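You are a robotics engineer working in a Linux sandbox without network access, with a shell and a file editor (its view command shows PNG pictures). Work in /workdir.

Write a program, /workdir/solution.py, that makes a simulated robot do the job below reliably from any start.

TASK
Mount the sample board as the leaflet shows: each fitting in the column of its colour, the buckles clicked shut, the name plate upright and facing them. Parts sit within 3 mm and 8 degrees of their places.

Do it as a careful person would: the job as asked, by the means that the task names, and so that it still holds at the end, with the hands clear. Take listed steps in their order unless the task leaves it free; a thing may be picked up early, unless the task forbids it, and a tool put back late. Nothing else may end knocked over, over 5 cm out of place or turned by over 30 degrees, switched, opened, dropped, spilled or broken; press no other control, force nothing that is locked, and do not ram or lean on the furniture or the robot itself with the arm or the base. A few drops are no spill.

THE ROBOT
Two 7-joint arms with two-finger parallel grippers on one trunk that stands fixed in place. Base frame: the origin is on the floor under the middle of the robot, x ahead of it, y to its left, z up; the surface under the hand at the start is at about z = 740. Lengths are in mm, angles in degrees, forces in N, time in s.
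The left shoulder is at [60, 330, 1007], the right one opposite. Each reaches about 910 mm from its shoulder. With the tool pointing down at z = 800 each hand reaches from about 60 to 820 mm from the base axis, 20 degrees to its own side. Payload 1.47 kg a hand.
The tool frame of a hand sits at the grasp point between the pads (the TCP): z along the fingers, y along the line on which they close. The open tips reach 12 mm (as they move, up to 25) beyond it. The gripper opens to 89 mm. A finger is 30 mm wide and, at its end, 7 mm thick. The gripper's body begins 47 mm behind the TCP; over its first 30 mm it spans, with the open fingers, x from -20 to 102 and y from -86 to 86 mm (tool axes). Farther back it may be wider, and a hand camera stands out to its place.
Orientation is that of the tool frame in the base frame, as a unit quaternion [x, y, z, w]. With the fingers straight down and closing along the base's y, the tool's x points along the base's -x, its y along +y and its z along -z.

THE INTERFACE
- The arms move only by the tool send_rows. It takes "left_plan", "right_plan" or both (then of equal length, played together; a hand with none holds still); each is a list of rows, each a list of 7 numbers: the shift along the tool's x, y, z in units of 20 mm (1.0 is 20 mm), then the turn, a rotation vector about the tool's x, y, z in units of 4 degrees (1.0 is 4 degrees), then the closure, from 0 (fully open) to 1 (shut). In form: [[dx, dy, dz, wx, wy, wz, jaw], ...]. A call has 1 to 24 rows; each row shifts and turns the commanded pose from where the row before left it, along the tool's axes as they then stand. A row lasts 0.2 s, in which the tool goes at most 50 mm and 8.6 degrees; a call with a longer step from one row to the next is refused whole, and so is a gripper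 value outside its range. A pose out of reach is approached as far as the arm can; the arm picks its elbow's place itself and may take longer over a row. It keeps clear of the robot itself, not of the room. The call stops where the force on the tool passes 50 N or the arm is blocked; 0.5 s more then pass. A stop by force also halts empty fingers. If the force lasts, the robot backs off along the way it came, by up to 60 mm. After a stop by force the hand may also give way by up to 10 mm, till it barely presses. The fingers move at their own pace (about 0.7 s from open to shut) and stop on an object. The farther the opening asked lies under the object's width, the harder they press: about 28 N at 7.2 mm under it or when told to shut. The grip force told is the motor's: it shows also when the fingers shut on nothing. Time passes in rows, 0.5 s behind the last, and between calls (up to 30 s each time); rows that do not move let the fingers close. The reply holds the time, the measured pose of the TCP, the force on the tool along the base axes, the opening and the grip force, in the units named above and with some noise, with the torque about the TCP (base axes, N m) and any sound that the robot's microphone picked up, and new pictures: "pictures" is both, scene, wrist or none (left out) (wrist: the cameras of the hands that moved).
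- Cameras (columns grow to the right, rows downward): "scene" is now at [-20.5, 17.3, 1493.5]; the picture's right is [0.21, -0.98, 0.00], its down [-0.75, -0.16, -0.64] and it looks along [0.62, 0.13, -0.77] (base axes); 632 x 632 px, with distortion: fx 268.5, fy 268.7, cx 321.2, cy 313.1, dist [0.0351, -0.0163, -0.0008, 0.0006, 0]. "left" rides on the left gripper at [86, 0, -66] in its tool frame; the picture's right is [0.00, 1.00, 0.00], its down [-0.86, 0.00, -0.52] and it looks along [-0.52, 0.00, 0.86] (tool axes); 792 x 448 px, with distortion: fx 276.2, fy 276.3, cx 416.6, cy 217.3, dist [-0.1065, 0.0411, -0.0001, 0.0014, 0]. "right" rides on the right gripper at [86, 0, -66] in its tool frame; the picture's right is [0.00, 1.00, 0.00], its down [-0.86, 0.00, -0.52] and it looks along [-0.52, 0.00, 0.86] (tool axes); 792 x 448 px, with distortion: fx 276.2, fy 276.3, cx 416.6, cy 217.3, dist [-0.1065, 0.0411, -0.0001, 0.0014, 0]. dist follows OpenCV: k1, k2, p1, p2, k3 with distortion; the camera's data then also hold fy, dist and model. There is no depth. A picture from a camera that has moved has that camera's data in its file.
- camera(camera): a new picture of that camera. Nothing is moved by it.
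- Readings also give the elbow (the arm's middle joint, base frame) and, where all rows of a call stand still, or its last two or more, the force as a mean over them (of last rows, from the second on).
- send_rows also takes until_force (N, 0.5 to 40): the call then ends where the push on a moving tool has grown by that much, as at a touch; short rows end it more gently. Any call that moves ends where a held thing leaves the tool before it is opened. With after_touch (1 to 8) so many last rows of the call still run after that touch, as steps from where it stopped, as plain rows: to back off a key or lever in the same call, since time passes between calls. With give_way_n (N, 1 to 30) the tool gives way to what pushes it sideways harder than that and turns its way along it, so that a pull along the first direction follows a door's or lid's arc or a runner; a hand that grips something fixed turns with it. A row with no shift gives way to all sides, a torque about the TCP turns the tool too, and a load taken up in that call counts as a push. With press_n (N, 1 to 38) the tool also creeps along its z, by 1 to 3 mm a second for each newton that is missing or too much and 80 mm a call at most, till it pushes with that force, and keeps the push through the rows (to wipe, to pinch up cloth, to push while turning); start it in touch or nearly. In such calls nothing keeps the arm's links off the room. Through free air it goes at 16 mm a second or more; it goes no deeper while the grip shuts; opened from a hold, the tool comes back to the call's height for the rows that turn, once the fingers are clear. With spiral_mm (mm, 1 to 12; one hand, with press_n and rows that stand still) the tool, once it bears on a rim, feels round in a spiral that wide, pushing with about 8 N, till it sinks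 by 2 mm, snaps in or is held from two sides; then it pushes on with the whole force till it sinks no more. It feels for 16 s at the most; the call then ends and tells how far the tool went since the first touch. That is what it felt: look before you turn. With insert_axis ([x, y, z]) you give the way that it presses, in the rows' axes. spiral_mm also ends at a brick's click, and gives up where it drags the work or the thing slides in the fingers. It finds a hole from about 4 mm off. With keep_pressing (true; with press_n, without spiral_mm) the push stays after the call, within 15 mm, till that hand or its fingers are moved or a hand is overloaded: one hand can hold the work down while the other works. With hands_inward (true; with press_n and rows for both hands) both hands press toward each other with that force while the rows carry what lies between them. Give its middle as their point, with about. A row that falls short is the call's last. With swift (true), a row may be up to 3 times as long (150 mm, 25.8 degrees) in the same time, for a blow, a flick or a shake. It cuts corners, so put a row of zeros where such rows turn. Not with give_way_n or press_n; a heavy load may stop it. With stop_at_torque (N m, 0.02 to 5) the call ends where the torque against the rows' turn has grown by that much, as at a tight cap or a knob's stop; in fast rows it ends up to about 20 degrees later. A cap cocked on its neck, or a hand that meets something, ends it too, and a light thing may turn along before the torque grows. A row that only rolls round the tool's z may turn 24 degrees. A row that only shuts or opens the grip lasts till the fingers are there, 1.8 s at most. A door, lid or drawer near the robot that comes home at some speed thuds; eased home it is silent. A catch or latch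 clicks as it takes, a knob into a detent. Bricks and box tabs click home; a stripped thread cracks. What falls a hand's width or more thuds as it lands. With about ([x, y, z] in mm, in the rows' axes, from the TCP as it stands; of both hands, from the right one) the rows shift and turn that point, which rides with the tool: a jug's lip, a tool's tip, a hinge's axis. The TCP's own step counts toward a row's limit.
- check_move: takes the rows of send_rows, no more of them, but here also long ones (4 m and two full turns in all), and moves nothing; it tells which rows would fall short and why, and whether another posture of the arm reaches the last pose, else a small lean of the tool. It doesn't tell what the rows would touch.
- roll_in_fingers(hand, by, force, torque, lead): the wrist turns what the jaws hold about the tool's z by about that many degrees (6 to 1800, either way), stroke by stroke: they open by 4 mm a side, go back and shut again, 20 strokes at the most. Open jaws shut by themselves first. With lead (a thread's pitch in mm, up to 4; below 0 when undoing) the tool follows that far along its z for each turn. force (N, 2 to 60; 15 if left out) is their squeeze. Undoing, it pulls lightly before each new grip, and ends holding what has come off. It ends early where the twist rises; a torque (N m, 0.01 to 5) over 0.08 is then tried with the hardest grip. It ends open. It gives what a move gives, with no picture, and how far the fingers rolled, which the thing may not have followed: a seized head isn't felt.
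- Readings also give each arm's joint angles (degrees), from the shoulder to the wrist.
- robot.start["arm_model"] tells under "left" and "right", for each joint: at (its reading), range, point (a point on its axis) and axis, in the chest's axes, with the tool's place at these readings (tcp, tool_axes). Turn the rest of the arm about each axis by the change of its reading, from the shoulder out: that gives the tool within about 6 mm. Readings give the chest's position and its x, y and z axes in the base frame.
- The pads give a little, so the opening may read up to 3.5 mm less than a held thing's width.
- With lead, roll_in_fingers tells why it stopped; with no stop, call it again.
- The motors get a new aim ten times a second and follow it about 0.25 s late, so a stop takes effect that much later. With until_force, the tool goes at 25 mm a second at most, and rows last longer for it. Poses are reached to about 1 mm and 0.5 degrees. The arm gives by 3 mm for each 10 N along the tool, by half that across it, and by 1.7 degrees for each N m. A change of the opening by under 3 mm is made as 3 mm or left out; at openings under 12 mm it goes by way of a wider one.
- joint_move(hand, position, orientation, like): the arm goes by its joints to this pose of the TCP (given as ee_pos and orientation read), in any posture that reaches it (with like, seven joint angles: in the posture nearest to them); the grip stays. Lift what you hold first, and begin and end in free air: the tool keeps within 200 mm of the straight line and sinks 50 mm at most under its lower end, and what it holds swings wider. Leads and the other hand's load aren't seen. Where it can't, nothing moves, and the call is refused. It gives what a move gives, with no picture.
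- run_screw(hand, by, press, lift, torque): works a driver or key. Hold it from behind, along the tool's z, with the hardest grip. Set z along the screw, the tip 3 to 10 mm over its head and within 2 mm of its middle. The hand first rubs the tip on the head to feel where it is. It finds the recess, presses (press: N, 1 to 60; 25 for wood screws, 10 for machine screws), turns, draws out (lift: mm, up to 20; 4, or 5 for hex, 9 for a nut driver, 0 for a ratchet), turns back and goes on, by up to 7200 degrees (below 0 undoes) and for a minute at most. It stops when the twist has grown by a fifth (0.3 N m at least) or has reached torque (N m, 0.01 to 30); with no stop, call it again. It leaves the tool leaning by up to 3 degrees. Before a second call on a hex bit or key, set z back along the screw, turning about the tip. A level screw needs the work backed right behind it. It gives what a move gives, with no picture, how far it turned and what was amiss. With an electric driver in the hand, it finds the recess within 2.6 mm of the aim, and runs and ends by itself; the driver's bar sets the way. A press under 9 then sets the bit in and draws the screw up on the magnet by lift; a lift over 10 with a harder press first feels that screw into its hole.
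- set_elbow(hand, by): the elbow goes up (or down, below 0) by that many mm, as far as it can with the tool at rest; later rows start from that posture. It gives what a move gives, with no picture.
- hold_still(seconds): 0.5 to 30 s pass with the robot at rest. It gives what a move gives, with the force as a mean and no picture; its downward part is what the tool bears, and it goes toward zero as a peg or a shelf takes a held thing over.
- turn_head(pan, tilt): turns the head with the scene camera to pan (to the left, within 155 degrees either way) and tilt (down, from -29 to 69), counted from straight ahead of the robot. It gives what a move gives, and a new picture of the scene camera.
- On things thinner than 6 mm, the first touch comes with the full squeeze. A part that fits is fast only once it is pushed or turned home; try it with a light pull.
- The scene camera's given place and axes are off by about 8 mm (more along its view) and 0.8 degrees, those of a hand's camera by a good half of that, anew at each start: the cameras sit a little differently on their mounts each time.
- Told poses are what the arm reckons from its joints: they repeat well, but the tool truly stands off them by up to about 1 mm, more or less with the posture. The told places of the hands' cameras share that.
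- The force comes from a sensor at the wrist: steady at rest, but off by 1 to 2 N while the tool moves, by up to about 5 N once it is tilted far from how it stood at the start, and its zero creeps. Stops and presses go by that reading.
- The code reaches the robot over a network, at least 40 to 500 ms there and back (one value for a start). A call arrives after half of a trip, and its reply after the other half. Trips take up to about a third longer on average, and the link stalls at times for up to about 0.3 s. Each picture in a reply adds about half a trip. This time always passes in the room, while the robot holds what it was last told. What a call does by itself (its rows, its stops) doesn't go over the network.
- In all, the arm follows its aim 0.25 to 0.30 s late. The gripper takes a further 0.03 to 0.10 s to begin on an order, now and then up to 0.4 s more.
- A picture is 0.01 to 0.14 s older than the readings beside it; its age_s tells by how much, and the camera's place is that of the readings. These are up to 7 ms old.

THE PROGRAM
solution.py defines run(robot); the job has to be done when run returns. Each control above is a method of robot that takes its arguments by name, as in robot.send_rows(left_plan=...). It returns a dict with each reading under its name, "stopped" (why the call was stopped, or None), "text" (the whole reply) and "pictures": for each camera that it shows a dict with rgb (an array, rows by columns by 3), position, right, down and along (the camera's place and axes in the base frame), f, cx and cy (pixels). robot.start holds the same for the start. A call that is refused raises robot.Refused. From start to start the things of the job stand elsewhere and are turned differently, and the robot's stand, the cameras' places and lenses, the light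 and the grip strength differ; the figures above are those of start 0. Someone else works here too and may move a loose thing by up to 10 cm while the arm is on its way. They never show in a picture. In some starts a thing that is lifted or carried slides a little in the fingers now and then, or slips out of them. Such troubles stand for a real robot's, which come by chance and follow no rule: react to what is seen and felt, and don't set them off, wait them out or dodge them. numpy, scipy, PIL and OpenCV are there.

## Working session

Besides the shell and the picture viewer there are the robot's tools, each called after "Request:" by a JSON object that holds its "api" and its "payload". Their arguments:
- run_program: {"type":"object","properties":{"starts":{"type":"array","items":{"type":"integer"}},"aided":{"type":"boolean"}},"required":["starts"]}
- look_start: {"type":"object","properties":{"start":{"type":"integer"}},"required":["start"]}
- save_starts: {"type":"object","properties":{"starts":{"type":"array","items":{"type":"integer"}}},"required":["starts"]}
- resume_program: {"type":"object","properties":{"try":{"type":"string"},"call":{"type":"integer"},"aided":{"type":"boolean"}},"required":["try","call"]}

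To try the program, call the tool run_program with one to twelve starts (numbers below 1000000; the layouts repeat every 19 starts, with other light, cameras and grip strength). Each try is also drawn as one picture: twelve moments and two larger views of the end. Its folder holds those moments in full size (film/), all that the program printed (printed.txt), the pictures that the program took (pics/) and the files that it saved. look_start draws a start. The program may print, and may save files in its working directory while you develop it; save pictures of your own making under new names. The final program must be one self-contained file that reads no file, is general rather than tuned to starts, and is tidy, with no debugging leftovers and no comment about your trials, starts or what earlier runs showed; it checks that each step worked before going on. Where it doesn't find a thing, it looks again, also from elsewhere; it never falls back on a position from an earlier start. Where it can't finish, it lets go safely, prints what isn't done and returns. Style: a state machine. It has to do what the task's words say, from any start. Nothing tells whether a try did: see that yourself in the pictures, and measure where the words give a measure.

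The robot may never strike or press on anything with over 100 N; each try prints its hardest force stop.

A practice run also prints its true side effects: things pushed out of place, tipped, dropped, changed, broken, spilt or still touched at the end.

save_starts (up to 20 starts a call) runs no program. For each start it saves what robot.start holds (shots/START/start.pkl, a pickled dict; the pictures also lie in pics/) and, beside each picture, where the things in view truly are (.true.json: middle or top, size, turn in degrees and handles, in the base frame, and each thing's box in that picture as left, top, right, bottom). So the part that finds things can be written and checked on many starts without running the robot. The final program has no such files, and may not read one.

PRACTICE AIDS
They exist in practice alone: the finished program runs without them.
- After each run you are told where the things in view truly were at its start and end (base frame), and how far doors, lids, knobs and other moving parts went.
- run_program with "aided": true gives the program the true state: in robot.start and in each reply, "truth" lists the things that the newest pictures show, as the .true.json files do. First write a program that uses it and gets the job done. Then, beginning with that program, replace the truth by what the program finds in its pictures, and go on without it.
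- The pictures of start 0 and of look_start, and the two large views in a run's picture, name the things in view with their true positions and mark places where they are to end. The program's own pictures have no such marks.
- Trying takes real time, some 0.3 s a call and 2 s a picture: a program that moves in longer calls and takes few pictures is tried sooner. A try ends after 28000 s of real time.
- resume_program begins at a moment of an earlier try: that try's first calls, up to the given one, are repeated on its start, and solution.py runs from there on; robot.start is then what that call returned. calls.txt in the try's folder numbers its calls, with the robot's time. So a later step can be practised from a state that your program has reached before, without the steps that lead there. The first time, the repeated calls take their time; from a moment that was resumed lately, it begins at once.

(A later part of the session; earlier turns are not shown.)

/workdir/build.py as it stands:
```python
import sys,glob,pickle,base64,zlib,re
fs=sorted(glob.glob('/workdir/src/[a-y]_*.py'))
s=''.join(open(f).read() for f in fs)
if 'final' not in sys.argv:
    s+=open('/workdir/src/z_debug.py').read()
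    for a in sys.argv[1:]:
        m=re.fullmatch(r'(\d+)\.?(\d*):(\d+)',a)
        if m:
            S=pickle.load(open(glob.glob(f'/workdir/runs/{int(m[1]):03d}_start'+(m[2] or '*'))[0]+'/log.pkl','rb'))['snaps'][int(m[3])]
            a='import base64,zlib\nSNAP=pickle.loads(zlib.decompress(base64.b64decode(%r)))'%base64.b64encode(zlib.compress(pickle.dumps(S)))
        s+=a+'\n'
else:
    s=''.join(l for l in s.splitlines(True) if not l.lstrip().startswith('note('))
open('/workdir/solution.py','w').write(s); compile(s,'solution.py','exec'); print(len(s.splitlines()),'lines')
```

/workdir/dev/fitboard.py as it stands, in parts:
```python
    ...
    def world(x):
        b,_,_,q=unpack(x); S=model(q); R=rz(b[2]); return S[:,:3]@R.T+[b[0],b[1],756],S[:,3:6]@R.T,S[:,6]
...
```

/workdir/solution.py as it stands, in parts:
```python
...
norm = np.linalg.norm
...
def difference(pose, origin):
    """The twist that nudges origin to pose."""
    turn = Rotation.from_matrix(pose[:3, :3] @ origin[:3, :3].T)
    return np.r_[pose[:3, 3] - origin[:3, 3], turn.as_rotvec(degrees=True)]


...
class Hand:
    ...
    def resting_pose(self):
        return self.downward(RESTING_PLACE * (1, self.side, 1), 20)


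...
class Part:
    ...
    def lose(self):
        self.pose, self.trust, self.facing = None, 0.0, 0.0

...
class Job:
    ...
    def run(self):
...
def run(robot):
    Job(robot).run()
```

View /workdir/v/a.png

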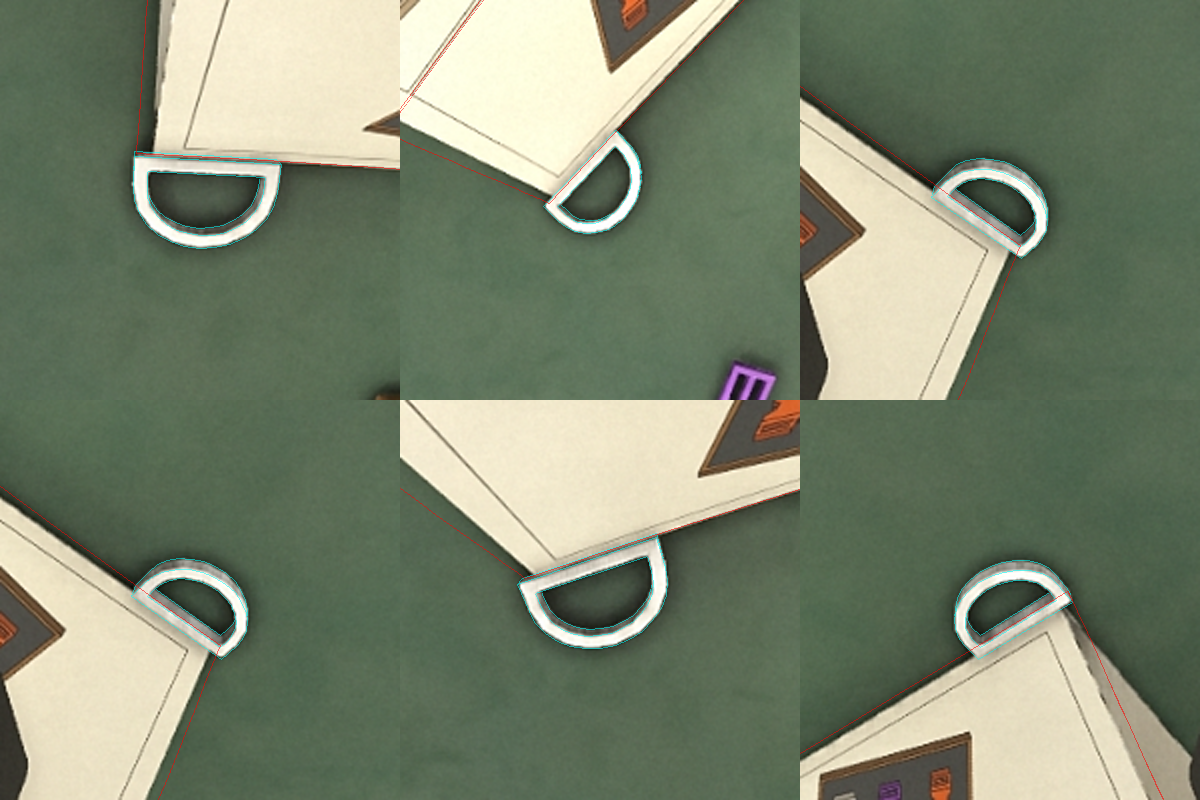

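```bash
cd /workdir && python - <<'E'
import pickle,numpy as np,base64,zlib,subprocess
L=pickle.load(open('runs/040_start171015/log.pkl','rb')); S=dict(L['snaps'][402])
S['leaflet'],S['tall']=pickle.load(open('/tmp/leaf.pkl','rb')); S['call']=360
code='import base64,zlib\nSNAP=pickle.loads(zlib.decompress(base64.b64decode(%r)))\n'%base64.b64encode(zlib.compress(pickle.dumps(S)))
code+='''
def SETUP(J):
    for h in J.hands:
        h.aim=h.tool; h.jaw=0.0; h.parked=norm(difference(h.tool,h.resting_pose()))<5
    p=[p for p in J.world.parts if p.name=='white strap ring'][0]; p.lose(); p.last_seen=np.array([740,170,748.])
STOP_AT=lambda J: sum(p.mounted for p in J.world.parts)>=9
'''
subprocess.run(['python','build.py']); open('solution.py','a').write(code)
E
```

```text
2556 lines
```

Request:
{"api": "resume_program", "payload": {"try": "039_start171015", "call": 360}}

```text
start 171015: the program ran to its end; ended at 857 s after 70 calls; force stops 0; side effects: none; picture: runs/041_start171015/film.png
truly, at the start (base frame, mm): orange buckle housing middle [531.0, 335.0, 746.0], turned -114.0 degrees; orange strap slider middle [622.0, 298.0, 744.0], turned -85.0 degrees; orange strap ring middle [605.0, 168.0, 744.0], turned 47.0 degrees; orange barrel lock middle [439.0, -315.0, 755.0], turned -165.0 degrees; orange cord end middle [423.0, -225.0, 749.0], turned -85.0 degrees; purple buckle housing middle [724.0, -226.0, 746.0], turned -90.0 degrees; purple strap slider middle [671.0, 223.0, 744.0], turned 118.0 degrees; purple strap ring middle [680.0, 292.0, 744.0], turned 127.0 degrees; purple barrel lock middle [493.0, -495.0, 755.0], turned 170.0 degrees; purple cord end middle [616.0, -254.0, 749.0], turned -163.0 degrees; white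 buckle housing middle [452.0, 250.0, 746.0], turned -93.0 degrees; white strap slider middle [507.0, -314.0, 744.0], turned -54.0 degrees; white strap ring middle [814.0, 416.0, 744.0], turned -160.0 degrees; white barrel lock middle [636.0, -497.0, 755.0], turned -113.0 degrees; white cord end middle [769.0, 130.0, 749.0], turned -127.0 degrees; name plate middle [832.0, -318.0, 756.0], turned -174.0 degrees
truly, at the end (base frame, mm): orange buckle housing middle [531.0, 335.0, 746.0], turned -114.0 degrees; orange strap slider middle [622.0, 298.0, 744.0], turned -85.0 degrees; orange strap ring middle [605.0, 168.0, 744.0], turned 47.0 degrees; orange barrel lock middle [681.0, 87.0, 771.0], turned 92.0 degrees; orange cord end middle [680.0, 43.0, 765.0], turned -69.0 degrees; purple buckle housing middle [724.0, -226.0, 746.0], turned -90.0 degrees; purple strap slider middle [671.0, 223.0, 744.0], turned 118.0 degrees; purple strap ring middle [636.0, -30.0, 760.0], turned -89.0 degrees; purple barrel lock middle [680.0, -7.0, 771.0], turned -89.0 degrees; purple cord end middle [680.0, -51.0, 765.0], turned -147.0 degrees; white buckle housing middle [452.0, 250.0, 746.0], turned -93.0 degrees; white strap slider middle [507.0, -314.0, 744.0], turned -54.0 degrees; white strap ring middle [636.0, -125.0, 760.0], turned 90.0 degrees; white barrel lock middle [680.0, -102.0, 771.0], turned 88.0 degrees; white cord end middle [680.0, -146.0, 765.0], turned -42.0 degrees; name plate middle [708.0, -30.0, 773.0], turned -90.0 degrees
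unmounted: ['orange strap ring', 'white strap slider', 'purple strap slider', 'orange strap slider', 'white buckle housing', 'purple buckle housing', 'orange buckle housing', 'white buckle prong', 'purple buckle prong', 'orange buckle prong'] snaps 0
```

```bash
cd /workdir && cut -c1-220 runs/041_start171015/log.txt
```

```text
    pinned white strap ring [789.33 201.67 748.  ] 0.932 398.719 [797.63 197.47 738.73  -0.84   1.53 178.18]
[360-375] t=748 cpu=5.1 search white strap ring left J=[9, 64, 0, 35, 0, 80, 149]
    track white strap ring [ 0.    0.01  0.    0.    0.   -0.31] 0.934 0.829
[375-380] t=763 cpu=0.7 approach white strap ring left J=[5, 45, 2, 88, -66, 4, 68]
    plan RELAY [565. -80. 756.] cost 87.626 gripyaw 0 pitch 45 open 59.0 facing 0.0 [797.59 197.55 740.     0.     0.   177.88]
    grasped 46.8 47.0 [ 0.01  0.19  0.   -0.    0.   -0.09] [-0.33  0.18 -0.68  0.05  0.08 -0.09] [ 1.1 -0.8  0. ]
[380-383] t=768 cpu=0.0 grasp white strap ring left J=[15, 56, -15, 81, -74, -6, 86]
[383-389] t=779 cpu=0.1 carry white strap ring left J=[29, 40, 2, 100, 72, 38, -118]
[389-392] t=784 cpu=0.0 set_down white strap ring left J=[29, 37, 2, 101, 70, 39, -116]
    track white strap ring [ 0.53 -0.22  0.    0.    0.    0.46] 0.985 0.918
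[392-397] t=796 cpu=0.3 approach white strap ring right J=[26, 25, 0, 104, 0, 51, 116]
    plan mounts cost 2.568 gripyaw 0 pitch 0 open 59.0 facing 0.0 [566.16 -80.67 756.     0.     0.    91.08]
    grasped 46.8 47.0 [-0.   -0.    0.    0.   -0.   -0.11] [ 0.02  0.22 -0.8  -0.08  0.08 -0.11] [ 0.1 -0.2 -0.3]
[397-400] t=801 cpu=0.0 grasp white strap ring right J=[26, 32, 0, 106, 0, 42, 115]
    board [ 0.3   0.42  0.19  0.1  -0.04 -0.09] 0.783
[400-405] t=814 cpu=0.1 carry white strap ring right J=[18, 38, 2, 93, -2, 49, -159]
    seated (0, 0) [-0.13 -0.08  1.95 -0.18 -0.16 -0.12] [ 0.3 -0.1  0. ] 46.8
[405-409] t=819 cpu=0.0 seat white strap ring right J=[18, 37, 2, 92, -2, 51, -159]
    board [ 0.28  0.34  0.37  0.13 -0.01  0.03] 0.855
    track white strap ring [-0.34  0.08  0.    0.    0.   -0.18] 0.955 0.949
    confirm white strap ring [True] [0.35 0.18] 0.0
[409-411] t=821 cpu=0.2 verify white strap ring right J=[18, 35, 3, 92, -2, 53, -159]
    track purple strap ring [0.59 0.59 0.   0.   0.   0.3 ] 0.958 0.916
[411-416] t=832 cpu=0.3 approach purple strap ring left J=[4, 37, -1, 86, 1, 57, 39]
    plan mounts cost 1.937 gripyaw 0 pitch 0 open 53.0 facing 0.0 [ 679.11  292.54  740.     -0.     -0.   -143.05]
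    grasped 41.1 41.0 [-0.42  0.56  0.    0.    0.    0.14] [-0.31  0.66  0.02  0.    0.    0.14] [ 0.4 -0.8  0.4]
[416-419] t=837 cpu=0.0 grasp purple strap ring left J=[4, 44, -1, 88, 1, 48, 40]
    board [-0.33  0.19 -0.17 -0.03  0.06 -0.04] 0.813
[419-424] t=848 cpu=0.1 carry purple strap ring left J=[30, 52, 3, 68, -3, 60, -146]
    seated (0, 0) [ 0.12 -0.23  0.22  0.03 -0.06  0.16] [ 0.3 -0.8  2. ] 41.1
[424-428] t=855 cpu=0.0 seat purple strap ring left J=[30, 51, 3, 68, -3, 61, -146]
    board [-0.46 -0.16 -0.24  0.02  0.07 -0.06] 0.867
    track purple strap ring [0.51 0.14 0.   0.   0.   0.64] 0.835 0.873
    confirm purple strap ring [True] [0.53 0.64] 0.0
[428-430] t=857 cpu=0.2 verify purple strap ring left J=[30, 50, 4, 67, -3, 63, -146]
```

View /workdir/runs/041_start171015/film.png

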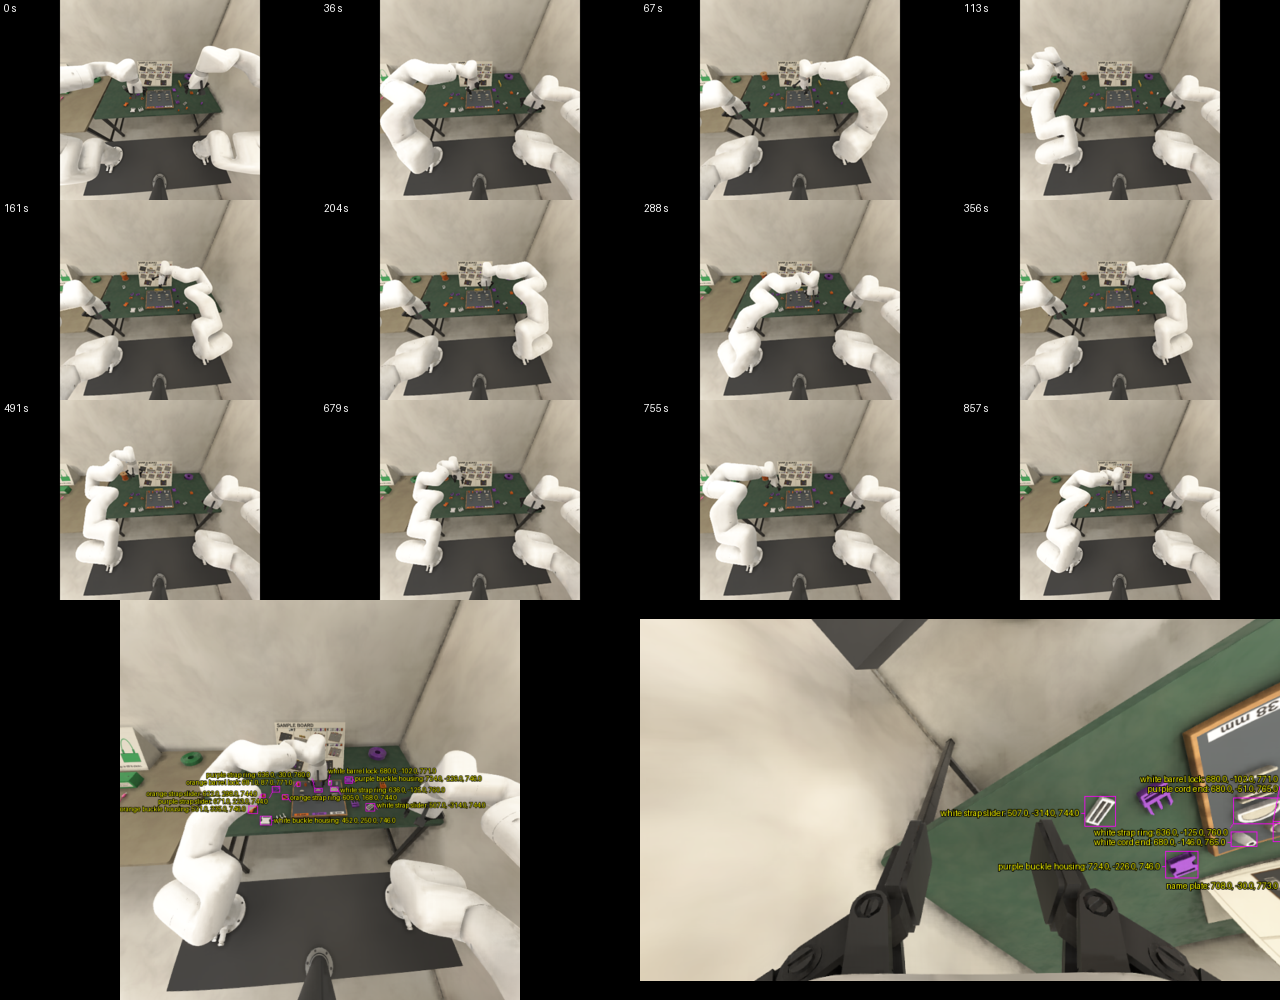

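```bash
cd /workdir && python build.py && cat dev/sumr.sh
```

```text
2556 lines
#!/bin/bash
# usage: sumr.sh rundir
for d in "$@"; do f=$d/log.txt; [ -f $f ] || f=$d/printed.txt
echo "== $d"; grep "STOP\|SHORT\|SOUND\|REFUSED\|search \|RELAY\|slipped\|put_aside\|regroup\|Traceback\|Error\|mounted\|failed\|pinned\|INJECTED" $f | grep -v "SOUND.*snap" | cut -c1-170
echo "pecks: $(grep -c seated $f) approaches: $(grep -c '] t=.* approach' $f) grasps: $(grep -c '] t=.* grasp' $f) slid: $(grep -c 'slid ' $f) snaps: $(grep -c 'SOUND.*snap' $f) last: $(grep '] t=' $f | tail -1 | cut -c1-40)"; done
```

Request:
{"api": "run_program", "payload": {"starts": [510,511,512,513,514,515,516,517,518,519,520,521]}}

```text
start 510: the program ran to its end; ended at 825 s after 511 calls; force stops 0; side effects: none; picture: runs/042_start510/film.png
truly, at the start (base frame, mm): orange buckle housing middle [422.0, 330.0, 746.0], turned -72.0 degrees; orange strap slider middle [424.0, 391.0, 744.0], turned -63.0 degrees; orange strap ring middle [268.0, 219.0, 744.0], turned 115.0 degrees; orange barrel lock middle [543.0, -261.0, 755.0], turned 47.0 degrees; orange cord end middle [454.0, -288.0, 749.0], turned 64.0 degrees; purple buckle housing middle [491.0, -195.0, 746.0], turned -79.0 degrees; purple strap slider middle [472.0, 240.0, 744.0], turned -144.0 degrees; purple strap ring middle [581.0, 235.0, 744.0], turned -53.0 degrees; purple barrel lock middle [272.0, -114.0, 755.0], turned 146.0 degrees; purple cord end middle [578.0, -170.0, 749.0], turned -103.0 degrees; white buckle housing middle [338.0, 370.0, 746.0], turned -111.0 degrees; white strap slider middle [375.0, -362.0, 744.0], turned -33.0 degrees; white strap ring middle [532.0, 335.0, 744.0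], turned -64.0 degrees; white barrel lock middle [506.0, -420.0, 755.0], turned 13.0 degrees; white cord end middle [427.0, 498.0, 749.0], turned 54.0 degrees; name plate middle [332.0, -472.0, 756.0], turned -1.0 degrees
truly, at the end (base frame, mm): orange buckle housing middle [393.0, 115.0, 762.0], turned -90.0 degrees; orange strap slider middle [445.0, 115.0, 760.0], turned -90.0 degrees; orange strap ring middle [485.0, 115.0, 760.0], turned -90.0 degrees; orange barrel lock middle [530.0, 137.0, 771.0], turned 89.0 degrees; orange cord end middle [530.0, 93.0, 765.0], turned 93.0 degrees; purple buckle housing middle [393.0, 20.0, 762.0], turned -90.0 degrees; purple strap slider middle [445.0, 20.0, 760.0], turned 90.0 degrees; purple strap ring middle [486.0, 20.0, 760.0], turned -90.0 degrees; purple barrel lock middle [530.0, 42.0, 771.0], turned -88.0 degrees; purple cord end middle [530.0, -2.0, 765.0], turned -88.0 degrees; white buckle housing middle [393.0, -75.0, 762.0], turned -90.0 degrees; white strap slider middle [445.0, -74.0, 760.0], turned 90.0 degrees; white strap ring middle [487.0, -75.0, 760.0], turned -90.0 degrees; white barrel lock middle [529.0, -53.0, 771.0], turned 91.0 degrees; white cord end middle [531.0, -97.0, 765.0], turned -7.0 degrees; name plate middle [558.0, 20.0, 773.0], turned -90.0 degrees
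unmounted: [] snaps 3

start 511: the program ran to its end; ended at 957 s after 530 calls; force stops 0; side effects: none; picture: runs/042_start511/film.png
truly, at the start (base frame, mm): orange buckle housing middle [574.0, 341.0, 746.0], turned -91.0 degrees; orange strap slider middle [573.0, 396.0, 744.0], turned 94.0 degrees; orange strap ring middle [578.0, 277.0, 744.0], turned -18.0 degrees; orange barrel lock middle [424.0, -365.0, 755.0], turned 31.0 degrees; orange cord end middle [543.0, -415.0, 749.0], turned -18.0 degrees; purple buckle housing middle [622.0, -182.0, 746.0], turned -82.0 degrees; purple strap slider middle [373.0, 431.0, 744.0], turned 18.0 degrees; purple barrel lock middle [467.0, -291.0, 755.0], turned 33.0 degrees; purple cord end middle [401.0, -112.0, 749.0], turned 52.0 degrees; white buckle housing middle [443.0, 386.0, 746.0], turned -83.0 degrees; white strap slider middle [522.0, -298.0, 744.0], turned 79.0 degrees; white strap ring middle [556.0, 535.0, 744.0], turned 177.0 degrees; white barrel lock middle [572.0, -221.0, 755.0], turned 11.0 degrees; white cord end middle [449.0, 484.0, 749.0], turned 101.0 degrees; name plate middle [358.0, -211.0, 756.0], turned 99.0 degrees; orange buckle prong middle [645.0, -349.0, 746.0], turned -110.0 degrees
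truly, at the end (base frame, mm): orange buckle housing middle [493.0, 165.0, 762.0], turned -90.0 degrees; orange strap slider middle [544.0, 165.0, 760.0], turned 90.0 degrees; orange strap ring middle [584.0, 165.0, 760.0], turned -91.0 degrees; orange barrel lock middle [631.0, 187.0, 771.0], turned 90.0 degrees; orange cord end middle [630.0, 143.0, 765.0], turned 70.0 degrees; purple buckle housing middle [493.0, 70.0, 762.0], turned -90.0 degrees; purple strap slider middle [545.0, 70.0, 760.0], turned -90.0 degrees; purple strap ring middle [585.0, 70.0, 760.0], turned -90.0 degrees; purple barrel lock middle [630.0, 92.0, 771.0], turned 89.0 degrees; purple cord end middle [630.0, 48.0, 765.0], turned 7.0 degrees; white buckle housing middle [493.0, -25.0, 762.0], turned -90.0 degrees; white strap slider middle [545.0, -25.0, 760.0], turned 90.0 degrees; white strap ring middle [587.0, -25.0, 760.0], turned -90.0 degrees; white barrel lock middle [630.0, -2.0, 771.0], turned 89.0 degrees; white cord end middle [630.0, -47.0, 765.0], turned 72.0 degrees; name plate middle [658.0, 70.0, 773.0], turned -90.0 degrees
unmounted: [] snaps 3

start 512: the program ran to its end; ended at 1201 s after 572 calls; force stops 0; side effects: none; picture: runs/042_start512/film.png
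truly, at the start (base frame, mm): orange buckle housing middle [429.0, 459.0, 746.0], turned -89.0 degrees; orange strap slider middle [636.0, 298.0, 744.0], turned -15.0 degrees; orange strap ring middle [560.0, 432.0, 744.0], turned -117.0 degrees; orange barrel lock middle [460.0, -361.0, 755.0], turned 78.0 degrees; orange cord end middle [409.0, -321.0, 749.0], turned -49.0 degrees; purple buckle housing middle [597.0, -136.0, 746.0], turned -94.0 degrees; purple strap slider middle [367.0, 471.0, 744.0], turned -64.0 degrees; purple strap ring middle [643.0, 411.0, 744.0], turned -73.0 degrees; purple barrel lock middle [786.0, -214.0, 755.0], turned -1.0 degrees; purple cord end middle [692.0, -164.0, 749.0], turned 162.0 degrees; white buckle housing middle [502.0, 342.0, 746.0], turned -86.0 degrees; white strap slider middle [446.0, -159.0, 744.0], turned -20.0 degrees; white strap ring middle [418.0, 322.0, 744.0], turned 65.0 degrees; white barrel lock middle [719.0, 37.0, 755.0], turned 116.0 degrees; white cord end middle [586.0, 263.0, 749.0], turned 22.0 degrees; name plate middle [663.0, -226.0, 756.0], turned 20.0 degrees
truly, at the end (base frame, mm): orange buckle housing middle [493.0, 165.0, 762.0], turned -90.0 degrees; orange strap slider middle [544.0, 165.0, 760.0], turned -90.0 degrees; orange strap ring middle [585.0, 165.0, 760.0], turned -89.0 degrees; orange barrel lock middle [630.0, 187.0, 771.0], turned 90.0 degrees; orange cord end middle [630.0, 143.0, 765.0], turned -4.0 degrees; purple buckle housing middle [494.0, 70.0, 762.0], turned -90.0 degrees; purple strap slider middle [545.0, 70.0, 760.0], turned 91.0 degrees; purple strap ring middle [585.0, 70.0, 760.0], turned -90.0 degrees; purple barrel lock middle [630.0, 93.0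, 771.0], turned -91.0 degrees; purple cord end middle [630.0, 49.0, 765.0], turned 178.0 degrees; white buckle housing middle [494.0, -25.0, 762.0], turned -90.0 degrees; white strap slider middle [545.0, -25.0, 760.0], turned -90.0 degrees; white strap ring middle [587.0, -25.0, 760.0], turned -89.0 degrees; white barrel lock middle [631.0, -3.0, 771.0], turned 94.0 degrees; white cord end middle [631.0, -47.0, 765.0], turned -8.0 degrees; name plate middle [658.0, 70.0, 773.0], turned -89.0 degrees
unmounted: [] snaps 3

start 513: the program ran to its end; ended at 702 s after 312 calls; force stops 0; side effects: none; picture: runs/042_start513/film.png
truly, at the start (base frame, mm): orange buckle housing middle [477.0, 431.0, 746.0], turned -107.0 degrees; orange strap slider middle [426.0, 332.0, 744.0], turned 161.0 degrees; orange strap ring middle [668.0, 524.0, 744.0], turned -119.0 degrees; orange barrel lock middle [507.0, -223.0, 755.0], turned -119.0 degrees; orange cord end middle [534.0, -317.0, 749.0], turned -10.0 degrees; purple buckle housing middle [579.0, -135.0, 746.0], turned -106.0 degrees; purple strap slider middle [737.0, 326.0, 744.0], turned 31.0 degrees; purple strap ring middle [595.0, 543.0, 744.0], turned 32.0 degrees; purple barrel lock middle [416.0, 3.0, 755.0], turned -158.0 degrees; purple cord end middle [553.0, -282.0, 749.0], turned 176.0 degrees; white buckle housing middle [528.0, 351.0, 746.0], turned -81.0 degrees; white strap slider middle [597.0, -217.0, 744.0], turned -152.0 degrees; white strap ring middle [463.0, 551.0, 744.0], turned -149.0 degrees; white barrel lock middle [762.0, -338.0, 755.0], turned 156.0 degrees; white cord end middle [596.0, 272.0, 749.0], turned -1.0 degrees; name plate middle [736.0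, -222.0, 756.0], turned 167.0 degrees
truly, at the end (base frame, mm): orange buckle housing middle [477.0, 431.0, 746.0], turned -107.0 degrees; orange strap slider middle [426.0, 332.0, 744.0], turned 161.0 degrees; orange strap ring middle [668.0, 524.0, 744.0], turned -119.0 degrees; orange barrel lock middle [507.0, -223.0, 755.0], turned -119.0 degrees; orange cord end middle [534.0, -317.0, 749.0], turned -10.0 degrees; purple buckle housing middle [579.0, -135.0, 746.0], turned -106.0 degrees; purple strap slider middle [737.0, 326.0, 744.0], turned 31.0 degrees; purple strap ring middle [595.0, 543.0, 744.0], turned 32.0 degrees; purple barrel lock middle [416.0, 3.0, 755.0], turned -158.0 degrees; purple cord end middle [553.0, -282.0, 749.0], turned 176.0 degrees; white buckle housing middle [528.0, 351.0, 746.0], turned -81.0 degrees; white strap slider middle [597.0, -217.0, 744.0], turned -152.0 degrees; white strap ring middle [463.0, 551.0, 744.0], turned -149.0 degrees; white barrel lock middle [762.0, -338.0, 755.0], turned 156.0 degrees; white cord end middle [596.0, 272.0, 749.0], turned -1.0 degrees; name plate middle [708.0, 70.0, 773.0], turned -90.0 degrees
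unmounted: ['white barrel lock', 'purple barrel lock', 'orange barrel lock', 'white cord end', 'purple cord end', 'orange cord end', 'white strap ring', 'purple strap ring', 'orange strap ring', 'white strap slider', 'purple strap slider', 'orange strap slider', 'white buckle housing', 'purple buckle housing', 'orange buckle housing', 'white buckle prong', 'purple buckle prong', 'orange buckle prong'] snaps 0

start 514: the program ran to its end; ended at 792 s after 491 calls; force stops 0; side effects: none; picture: runs/042_start514/film.png
truly, at the start (base frame, mm): orange buckle housing middle [470.0, 297.0, 746.0], turned -79.0 degrees; orange strap slider middle [528.0, 115.0, 744.0], turned 17.0 degrees; orange strap ring middle [387.0, 211.0, 744.0], turned -139.0 degrees; orange barrel lock middle [678.0, -280.0, 755.0], turned -39.0 degrees; orange cord end middle [549.0, -542.0, 749.0], turned 11.0 degrees; purple buckle housing middle [576.0, -305.0, 746.0], turned -100.0 degrees; purple strap slider middle [371.0, 9.0, 744.0], turned 109.0 degrees; purple strap ring middle [702.0, 194.0, 744.0], turned 74.0 degrees; purple barrel lock middle [369.0, -344.0, 755.0], turned 106.0 degrees; purple cord end middle [548.0, -374.0, 749.0], turned 137.0 degrees; white buckle housing middle [512.0, 179.0, 746.0], turned -100.0 degrees; white strap slider middle [646.0, -360.0, 744.0], turned -74.0 degrees; white strap ring middle [643.0, 325.0, 744.0], turned -131.0 degrees; white barrel lock middle [655.0, -431.0, 755.0], turned 96.0 degrees; white cord end middle [639.0, 177.0, 749.0], turned -74.0 degrees; name plate middle [690.0, -488.0, 756.0], turned -84.0 degrees
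truly, at the end (base frame, mm): orange buckle housing middle [493.0, 15.0, 762.0], turned -90.0 degrees; orange strap slider middle [544.0, 15.0, 760.0], turned 90.0 degrees; orange strap ring middle [585.0, 15.0, 760.0], turned -91.0 degrees; orange barrel lock middle [630.0, 37.0, 771.0], turned 92.0 degrees; orange cord end middle [630.0, -7.0, 765.0], turned 57.0 degrees; purple buckle housing middle [493.0, -79.0, 762.0], turned -90.0 degrees; purple strap slider middle [545.0, -79.0, 760.0], turned 90.0 degrees; purple strap ring middle [586.0, -80.0, 760.0], turned -91.0 degrees; purple barrel lock middle [630.0, -58.0, 771.0], turned -88.0 degrees; purple cord end middle [630.0, -101.0, 765.0], turned 167.0 degrees; white buckle housing middle [494.0, -174.0, 762.0], turned -90.0 degrees; white strap slider middle [544.0, -174.0, 760.0], turned 90.0 degrees; white strap ring middle [586.0, -174.0, 760.0], turned -90.0 degrees; white barrel lock middle [630.0, -152.0, 771.0], turned -91.0 degrees; white cord end middle [631.0, -197.0, 765.0], turned 2.0 degrees; name plate middle [658.0, -79.0, 773.0], turned -90.0 degrees
unmounted: [] snaps 3

start 515: the program ran to its end; ended at 1024 s after 577 calls; force stops 0; side effects: none; picture: runs/042_start515/film.png
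truly, at the start (base frame, mm): orange buckle housing middle [595.0, 478.0, 746.0], turned -80.0 degrees; orange strap slider middle [617.0, 344.0, 744.0], turned -48.0 degrees; orange strap ring middle [560.0, 281.0, 744.0], turned -134.0 degrees; orange barrel lock middle [596.0, -157.0, 755.0], turned -104.0 degrees; orange cord end middle [496.0, -280.0, 749.0], turned 104.0 degrees; purple buckle housing middle [729.0, -136.0, 746.0], turned -117.0 degrees; purple strap slider middle [753.0, 313.0, 744.0], turned 94.0 degrees; purple strap ring middle [458.0, 483.0, 744.0], turned -109.0 degrees; purple barrel lock middle [421.0, -86.0, 755.0], turned -138.0 degrees; purple cord end middle [626.0, -258.0, 749.0], turned -16.0 degrees; white buckle housing middle [436.0, 411.0, 746.0], turned -96.0 degrees; white strap slider middle [572.0, -211.0, 744.0], turned 78.0 degrees; white strap ring middle [820.0, 429.0, 744.0], turned 162.0 degrees; white barrel lock middle [752.0, -291.0, 755.0], turned -9.0 degrees; white cord end middle [530.0, 598.0, 749.0], turned 11.0 degrees; name plate middle [568.0, -399.0, 756.0], turned 5.0 degrees
truly, at the end (base frame, mm): orange buckle housing middle [542.0, 165.0, 762.0], turned -90.0 degrees; orange strap slider middle [595.0, 165.0, 760.0], turned -90.0 degrees; orange strap ring middle [634.0, 166.0, 760.0], turned -90.0 degrees; orange barrel lock middle [681.0, 187.0, 771.0], turned -89.0 degrees; orange cord end middle [680.0, 143.0, 765.0], turned 135.0 degrees; purple buckle housing middle [543.0, 71.0, 762.0], turned -89.0 degrees; purple strap slider middle [595.0, 70.0, 760.0], turned -90.0 degrees; purple strap ring middle [636.0, 70.0, 760.0], turned -89.0 degrees; purple barrel lock middle [680.0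, 92.0, 771.0], turned 92.0 degrees; purple cord end middle [680.0, 49.0, 765.0], turned 3.0 degrees; white buckle housing middle [543.0, -24.0, 762.0], turned -91.0 degrees; white strap slider middle [595.0, -24.0, 760.0], turned 90.0 degrees; white strap ring middle [636.0, -25.0, 760.0], turned -90.0 degrees; white barrel lock middle [681.0, -3.0, 771.0], turned 89.0 degrees; white cord end middle [680.0, -47.0, 765.0], turned 70.0 degrees; name plate middle [708.0, 71.0, 773.0], turned -90.0 degrees
unmounted: [] snaps 3

start 516: the program ran to its end; ended at 835 s after 497 calls; force stops 0; side effects: none; picture: runs/042_start516/film.png
truly, at the start (base frame, mm): orange buckle housing middle [594.0, 296.0, 746.0], turned -117.0 degrees; orange strap slider middle [514.0, 393.0, 744.0], turned 155.0 degrees; orange strap ring middle [553.0, 235.0, 744.0], turned -101.0 degrees; orange barrel lock middle [384.0, -487.0, 755.0], turned -22.0 degrees; orange cord end middle [788.0, -341.0, 749.0], turned -52.0 degrees; purple buckle housing middle [576.0, -188.0, 746.0], turned -84.0 degrees; purple strap slider middle [431.0, 510.0, 744.0], turned 88.0 degrees; purple strap ring middle [712.0, 409.0, 744.0], turned 103.0 degrees; purple barrel lock middle [637.0, -448.0, 755.0], turned -127.0 degrees; purple cord end middle [375.0, -87.0, 749.0], turned -165.0 degrees; white buckle housing middle [412.0, 363.0, 746.0], turned -106.0 degrees; white strap slider middle [399.0, -362.0, 744.0], turned 83.0 degrees; white strap ring middle [360.0, 104.0, 744.0], turned 87.0 degrees; white barrel lock middle [492.0, -373.0, 755.0], turned 45.0 degrees; white cord end middle [717.0, 342.0, 749.0], turned -79.0 degrees; name plate middle [625.0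, -277.0, 756.0], turned 42.0 degrees
truly, at the end (base frame, mm): orange buckle housing middle [493.0, 115.0, 762.0], turned -90.0 degrees; orange strap slider middle [544.0, 115.0, 760.0], turned 91.0 degrees; orange strap ring middle [584.0, 115.0, 760.0], turned -90.0 degrees; orange barrel lock middle [631.0, 137.0, 771.0], turned -88.0 degrees; orange cord end middle [630.0, 94.0, 765.0], turned -22.0 degrees; purple buckle housing middle [493.0, 21.0, 762.0], turned -90.0 degrees; purple strap slider middle [544.0, 20.0, 760.0], turned -90.0 degrees; purple strap ring middle [586.0, 20.0, 760.0], turned -90.0 degrees; purple barrel lock middle [630.0, 43.0, 771.0], turned -91.0 degrees; purple cord end middle [630.0, -2.0, 765.0], turned -149.0 degrees; white buckle housing middle [493.0, -75.0, 762.0], turned -90.0 degrees; white strap slider middle [545.0, -74.0, 760.0], turned -90.0 degrees; white strap ring middle [587.0, -74.0, 760.0], turned -89.0 degrees; white barrel lock middle [629.0, -53.0, 771.0], turned 89.0 degrees; white cord end middle [630.0, -97.0, 765.0], turned -108.0 degrees; name plate middle [658.0, 21.0, 773.0], turned -90.0 degrees
unmounted: [] snaps 3

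start 517: the program ran to its end; ended at 814 s after 497 calls; force stops 0; side effects: none; picture: runs/042_start517/film.png
truly, at the start (base frame, mm): orange buckle housing middle [515.0, 293.0, 746.0], turned -82.0 degrees; orange strap slider middle [625.0, 302.0, 744.0], turned -142.0 degrees; orange strap ring middle [559.0, 229.0, 744.0], turned 37.0 degrees; orange barrel lock middle [726.0, -313.0, 755.0], turned -117.0 degrees; orange cord end middle [535.0, -444.0, 749.0], turned -137.0 degrees; purple buckle housing middle [580.0, -304.0, 746.0], turned -90.0 degrees; purple strap slider middle [442.0, 118.0, 744.0], turned -107.0 degrees; purple strap ring middle [629.0, 148.0, 744.0], turned 134.0 degrees; purple barrel lock middle [457.0, -280.0, 755.0], turned -128.0 degrees; purple cord end middle [372.0, -190.0, 749.0], turned -95.0 degrees; white buckle housing middle [400.0, 336.0, 746.0], turned -105.0 degrees; white strap slider middle [414.0, -477.0, 744.0], turned -13.0 degrees; white strap ring middle [571.0, 121.0, 744.0], turned 80.0 degrees; white barrel lock middle [363.0, -240.0, 755.0], turned -65.0 degrees; white cord end middle [679.0, 358.0, 749.0], turned -173.0 degrees; name plate middle [690.0, -550.0, 756.0], turned 28.0 degrees
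truly, at the end (base frame, mm): orange buckle housing middle [492.0, 15.0, 762.0], turned -90.0 degrees; orange strap slider middle [544.0, 15.0, 760.0], turned 91.0 degrees; orange strap ring middle [585.0, 15.0, 760.0], turned -90.0 degrees; orange barrel lock middle [630.0, 38.0, 771.0], turned -89.0 degrees; orange cord end middle [630.0, -6.0, 765.0], turned -92.0 degrees; purple buckle housing middle [493.0, -79.0, 762.0], turned -90.0 degrees; purple strap slider middle [544.0, -79.0, 760.0], turned -89.0 degrees; purple strap ring middle [586.0, -80.0, 760.0], turned -90.0 degrees; purple barrel lock middle [630.0, -57.0, 771.0], turned -88.0 degrees; purple cord end middle [631.0, -102.0, 765.0], turned -95.0 degrees; white buckle housing middle [493.0, -175.0, 762.0], turned -90.0 degrees; white strap slider middle [545.0, -174.0, 760.0], turned 90.0 degrees; white strap ring middle [586.0, -174.0, 760.0], turned -90.0 degrees; white barrel lock middle [630.0, -152.0, 771.0], turned 89.0 degrees; white cord end middle [631.0, -197.0, 765.0], turned -98.0 degrees; name plate middle [658.0, -79.0, 773.0], turned -90.0 degrees
unmounted: [] snaps 3

start 518: the program ran to its end; ended at 865 s after 500 calls; force stops 0; side effects: none; picture: runs/042_start518/film.png
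truly, at the start (base frame, mm): orange buckle housing middle [499.0, 286.0, 746.0], turned -74.0 degrees; orange strap slider middle [713.0, 331.0, 744.0], turned -107.0 degrees; orange strap ring middle [468.0, 147.0, 744.0], turned 91.0 degrees; orange barrel lock middle [568.0, -382.0, 755.0], turned 63.0 degrees; orange cord end middle [302.0, -314.0, 749.0], turned -136.0 degrees; purple buckle housing middle [564.0, -278.0, 746.0], turned -68.0 degrees; purple strap slider middle [336.0, 260.0, 744.0], turned -174.0 degrees; purple strap ring middle [313.0, 212.0, 744.0], turned 8.0 degrees; purple barrel lock middle [353.0, -394.0, 755.0], turned -9.0 degrees; purple cord end middle [488.0, -375.0, 749.0], turned -8.0 degrees; white buckle housing middle [387.0, 327.0, 746.0], turned -99.0 degrees; white strap slider middle [517.0, -517.0, 744.0], turned -142.0 degrees; white strap ring middle [527.0, 223.0, 744.0], turned 155.0 degrees; white barrel lock middle [476.0, -331.0, 755.0], turned -123.0 degrees; white cord end middle [407.0, 259.0, 749.0], turned 32.0 degrees; name plate middle [645.0, -423.0, 756.0], turned 120.0 degrees
truly, at the end (base frame, mm): orange buckle housing middle [442.0, 16.0, 762.0], turned -90.0 degrees; orange strap slider middle [494.0, 15.0, 760.0], turned 91.0 degrees; orange strap ring middle [534.0, 14.0, 760.0], turned -90.0 degrees; orange barrel lock middle [580.0, 38.0, 771.0], turned 91.0 degrees; orange cord end middle [580.0, -6.0, 765.0], turned -105.0 degrees; purple buckle housing middle [443.0, -79.0, 762.0], turned -90.0 degrees; purple strap slider middle [495.0, -80.0, 760.0], turned 90.0 degrees; purple strap ring middle [535.0, -80.0, 760.0], turned -90.0 degrees; purple barrel lock middle [581.0, -58.0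, 771.0], turned 89.0 degrees; purple cord end middle [581.0, -102.0, 765.0], turned 22.0 degrees; white buckle housing middle [443.0, -175.0, 762.0], turned -90.0 degrees; white strap slider middle [495.0, -175.0, 760.0], turned -90.0 degrees; white strap ring middle [537.0, -175.0, 760.0], turned -89.0 degrees; white barrel lock middle [580.0, -153.0, 771.0], turned -89.0 degrees; white cord end middle [581.0, -197.0, 765.0], turned 3.0 degrees; name plate middle [608.0, -80.0, 773.0], turned -90.0 degrees
unmounted: [] snaps 3

start 519: the program ran to its end; ended at 924 s after 530 calls; force stops 0; side effects: none; picture: runs/042_start519/film.png
truly, at the start (base frame, mm): orange buckle housing middle [502.0, 479.0, 746.0], turned -87.0 degrees; orange strap slider middle [503.0, 307.0, 744.0], turned 22.0 degrees; orange strap ring middle [288.0, 600.0, 744.0], turned -122.0 degrees; orange barrel lock middle [288.0, -68.0, 755.0], turned -169.0 degrees; orange cord end middle [626.0, 24.0, 749.0], turned 55.0 degrees; purple buckle housing middle [487.0, -74.0, 746.0], turned -94.0 degrees; purple strap slider middle [655.0, 422.0, 744.0], turned -158.0 degrees; purple strap ring middle [416.0, 579.0, 744.0], turned -155.0 degrees; purple barrel lock middle [522.0, -142.0, 755.0], turned 97.0 degrees; purple cord end middle [255.0, 18.0, 749.0], turned -52.0 degrees; white buckle housing middle [312.0, 414.0, 746.0], turned -140.0 degrees; white strap slider middle [302.0, -250.0, 744.0], turned 107.0 degrees; white strap ring middle [492.0, 371.0, 744.0], turned -124.0 degrees; white barrel lock middle [362.0, -245.0, 755.0], turned -25.0 degrees; white cord end middle [450.0, 434.0, 749.0], turned 92.0 degrees; name plate middle [445.0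, -170.0, 756.0], turned 80.0 degrees
truly, at the end (base frame, mm): orange buckle housing middle [392.0, 215.0, 762.0], turned -90.0 degrees; orange strap slider middle [443.0, 215.0, 760.0], turned -90.0 degrees; orange strap ring middle [484.0, 214.0, 760.0], turned -90.0 degrees; orange barrel lock middle [530.0, 237.0, 771.0], turned 89.0 degrees; orange cord end middle [530.0, 194.0, 765.0], turned 70.0 degrees; purple buckle housing middle [393.0, 120.0, 762.0], turned -90.0 degrees; purple strap slider middle [444.0, 120.0, 760.0], turned 90.0 degrees; purple strap ring middle [486.0, 120.0, 760.0], turned -89.0 degrees; purple barrel lock middle [530.0, 142.0, 771.0], turned 91.0 degrees; purple cord end middle [530.0, 98.0, 765.0], turned -21.0 degrees; white buckle housing middle [394.0, 25.0, 762.0], turned -90.0 degrees; white strap slider middle [444.0, 25.0, 760.0], turned -90.0 degrees; white strap ring middle [486.0, 25.0, 760.0], turned -90.0 degrees; white barrel lock middle [530.0, 48.0, 771.0], turned 93.0 degrees; white cord end middle [530.0, 3.0, 765.0], turned 48.0 degrees; name plate middle [558.0, 120.0, 773.0], turned -90.0 degrees
unmounted: [] snaps 3

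start 520: the program ran to its end; ended at 925 s after 524 calls; force stops 0; side effects: none; picture: runs/042_start520/film.png
truly, at the start (base frame, mm): orange buckle housing middle [549.0, 459.0, 746.0], turned -76.0 degrees; orange strap slider middle [592.0, 383.0, 744.0], turned -84.0 degrees; orange strap ring middle [641.0, 388.0, 744.0], turned -15.0 degrees; orange barrel lock middle [349.0, -9.0, 755.0], turned 34.0 degrees; orange cord end middle [668.0, -152.0, 749.0], turned 139.0 degrees; purple buckle housing middle [605.0, -123.0, 746.0], turned -65.0 degrees; purple strap slider middle [692.0, 317.0, 744.0], turned -81.0 degrees; purple strap ring middle [617.0, 321.0, 744.0], turned 30.0 degrees; purple barrel lock middle [363.0, -364.0, 755.0], turned 32.0 degrees; purple cord end middle [460.0, -79.0, 749.0], turned -156.0 degrees; white buckle housing middle [414.0, 434.0, 746.0], turned -79.0 degrees; white strap slider middle [391.0, -284.0, 744.0], turned -85.0 degrees; white strap ring middle [620.0, 528.0, 744.0], turned 172.0 degrees; white barrel lock middle [604.0, -331.0, 755.0], turned -149.0 degrees; white cord end middle [452.0, 516.0, 749.0], turned -98.0 degrees; name plate middle [558.0, -191.0, 756.0], turned 19.0 degrees
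truly, at the end (base frame, mm): orange buckle housing middle [493.0, 216.0, 762.0], turned -90.0 degrees; orange strap slider middle [544.0, 215.0, 760.0], turned 90.0 degrees; orange strap ring middle [585.0, 215.0, 760.0], turned -90.0 degrees; orange barrel lock middle [630.0, 238.0, 771.0], turned -92.0 degrees; orange cord end middle [630.0, 193.0, 765.0], turned 170.0 degrees; purple buckle housing middle [493.0, 121.0, 762.0], turned -90.0 degrees; purple strap slider middle [545.0, 121.0, 760.0], turned -90.0 degrees; purple strap ring middle [586.0, 121.0, 760.0], turned -90.0 degrees; purple barrel lock middle [630.0, 142.0, 771.0], turned 90.0 degrees; purple cord end middle [630.0, 98.0, 765.0], turned -141.0 degrees; white buckle housing middle [494.0, 26.0, 762.0], turned -90.0 degrees; white strap slider middle [544.0, 26.0, 760.0], turned 90.0 degrees; white strap ring middle [587.0, 25.0, 760.0], turned -90.0 degrees; white barrel lock middle [630.0, 48.0, 771.0], turned -89.0 degrees; white cord end middle [630.0, 3.0, 765.0], turned -143.0 degrees; name plate middle [658.0, 120.0, 773.0], turned -89.0 degrees
unmounted: [] snaps 3

start 521: the program ran to its end; ended at 892 s after 508 calls; force stops 0; side effects: none; picture: runs/042_start521/film.png
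truly, at the start (base frame, mm): orange buckle housing middle [284.0, 395.0, 746.0], turned -100.0 degrees; orange strap slider middle [551.0, 508.0, 744.0], turned 176.0 degrees; orange strap ring middle [460.0, 282.0, 744.0], turned -21.0 degrees; orange barrel lock middle [644.0, -85.0, 755.0], turned 8.0 degrees; orange cord end middle [275.0, 33.0, 749.0], turned 156.0 degrees; purple buckle housing middle [462.0, -182.0, 746.0], turned -87.0 degrees; purple strap slider middle [268.0, 259.0, 744.0], turned 84.0 degrees; purple strap ring middle [465.0, 385.0, 744.0], turned -13.0 degrees; purple barrel lock middle [259.0, -50.0, 755.0], turned 98.0 degrees; purple cord end middle [272.0, -198.0, 749.0], turned 131.0 degrees; white buckle housing middle [286.0, 463.0, 746.0], turned -111.0 degrees; white strap slider middle [325.0, -341.0, 744.0], turned 108.0 degrees; white strap ring middle [599.0, 315.0, 744.0], turned 89.0 degrees; white barrel lock middle [276.0, -361.0, 755.0], turned -15.0 degrees; white cord end middle [353.0, 412.0, 749.0], turned -147.0 degrees; name plate middle [580.0, -185.0, 756.0], turned -64.0 degrees
truly, at the end (base frame, mm): orange buckle housing middle [393.0, 165.0, 762.0], turned -90.0 degrees; orange strap slider middle [444.0, 164.0, 760.0], turned 90.0 degrees; orange strap ring middle [484.0, 165.0, 760.0], turned -90.0 degrees; orange barrel lock middle [530.0, 187.0, 771.0], turned 90.0 degrees; orange cord end middle [530.0, 143.0, 765.0], turned 141.0 degrees; purple buckle housing middle [393.0, 70.0, 762.0], turned -90.0 degrees; purple strap slider middle [445.0, 70.0, 760.0], turned 90.0 degrees; purple strap ring middle [486.0, 69.0, 760.0], turned -90.0 degrees; purple barrel lock middle [530.0, 92.0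, 771.0], turned 89.0 degrees; purple cord end middle [530.0, 48.0, 765.0], turned 131.0 degrees; white buckle housing middle [393.0, -25.0, 762.0], turned -90.0 degrees; white strap slider middle [445.0, -24.0, 760.0], turned -90.0 degrees; white strap ring middle [487.0, -25.0, 760.0], turned -90.0 degrees; white barrel lock middle [530.0, -3.0, 771.0], turned 92.0 degrees; white cord end middle [530.0, -48.0, 765.0], turned 168.0 degrees; name plate middle [558.0, 70.0, 773.0], turned -90.0 degrees
unmounted: [] snaps 3
```

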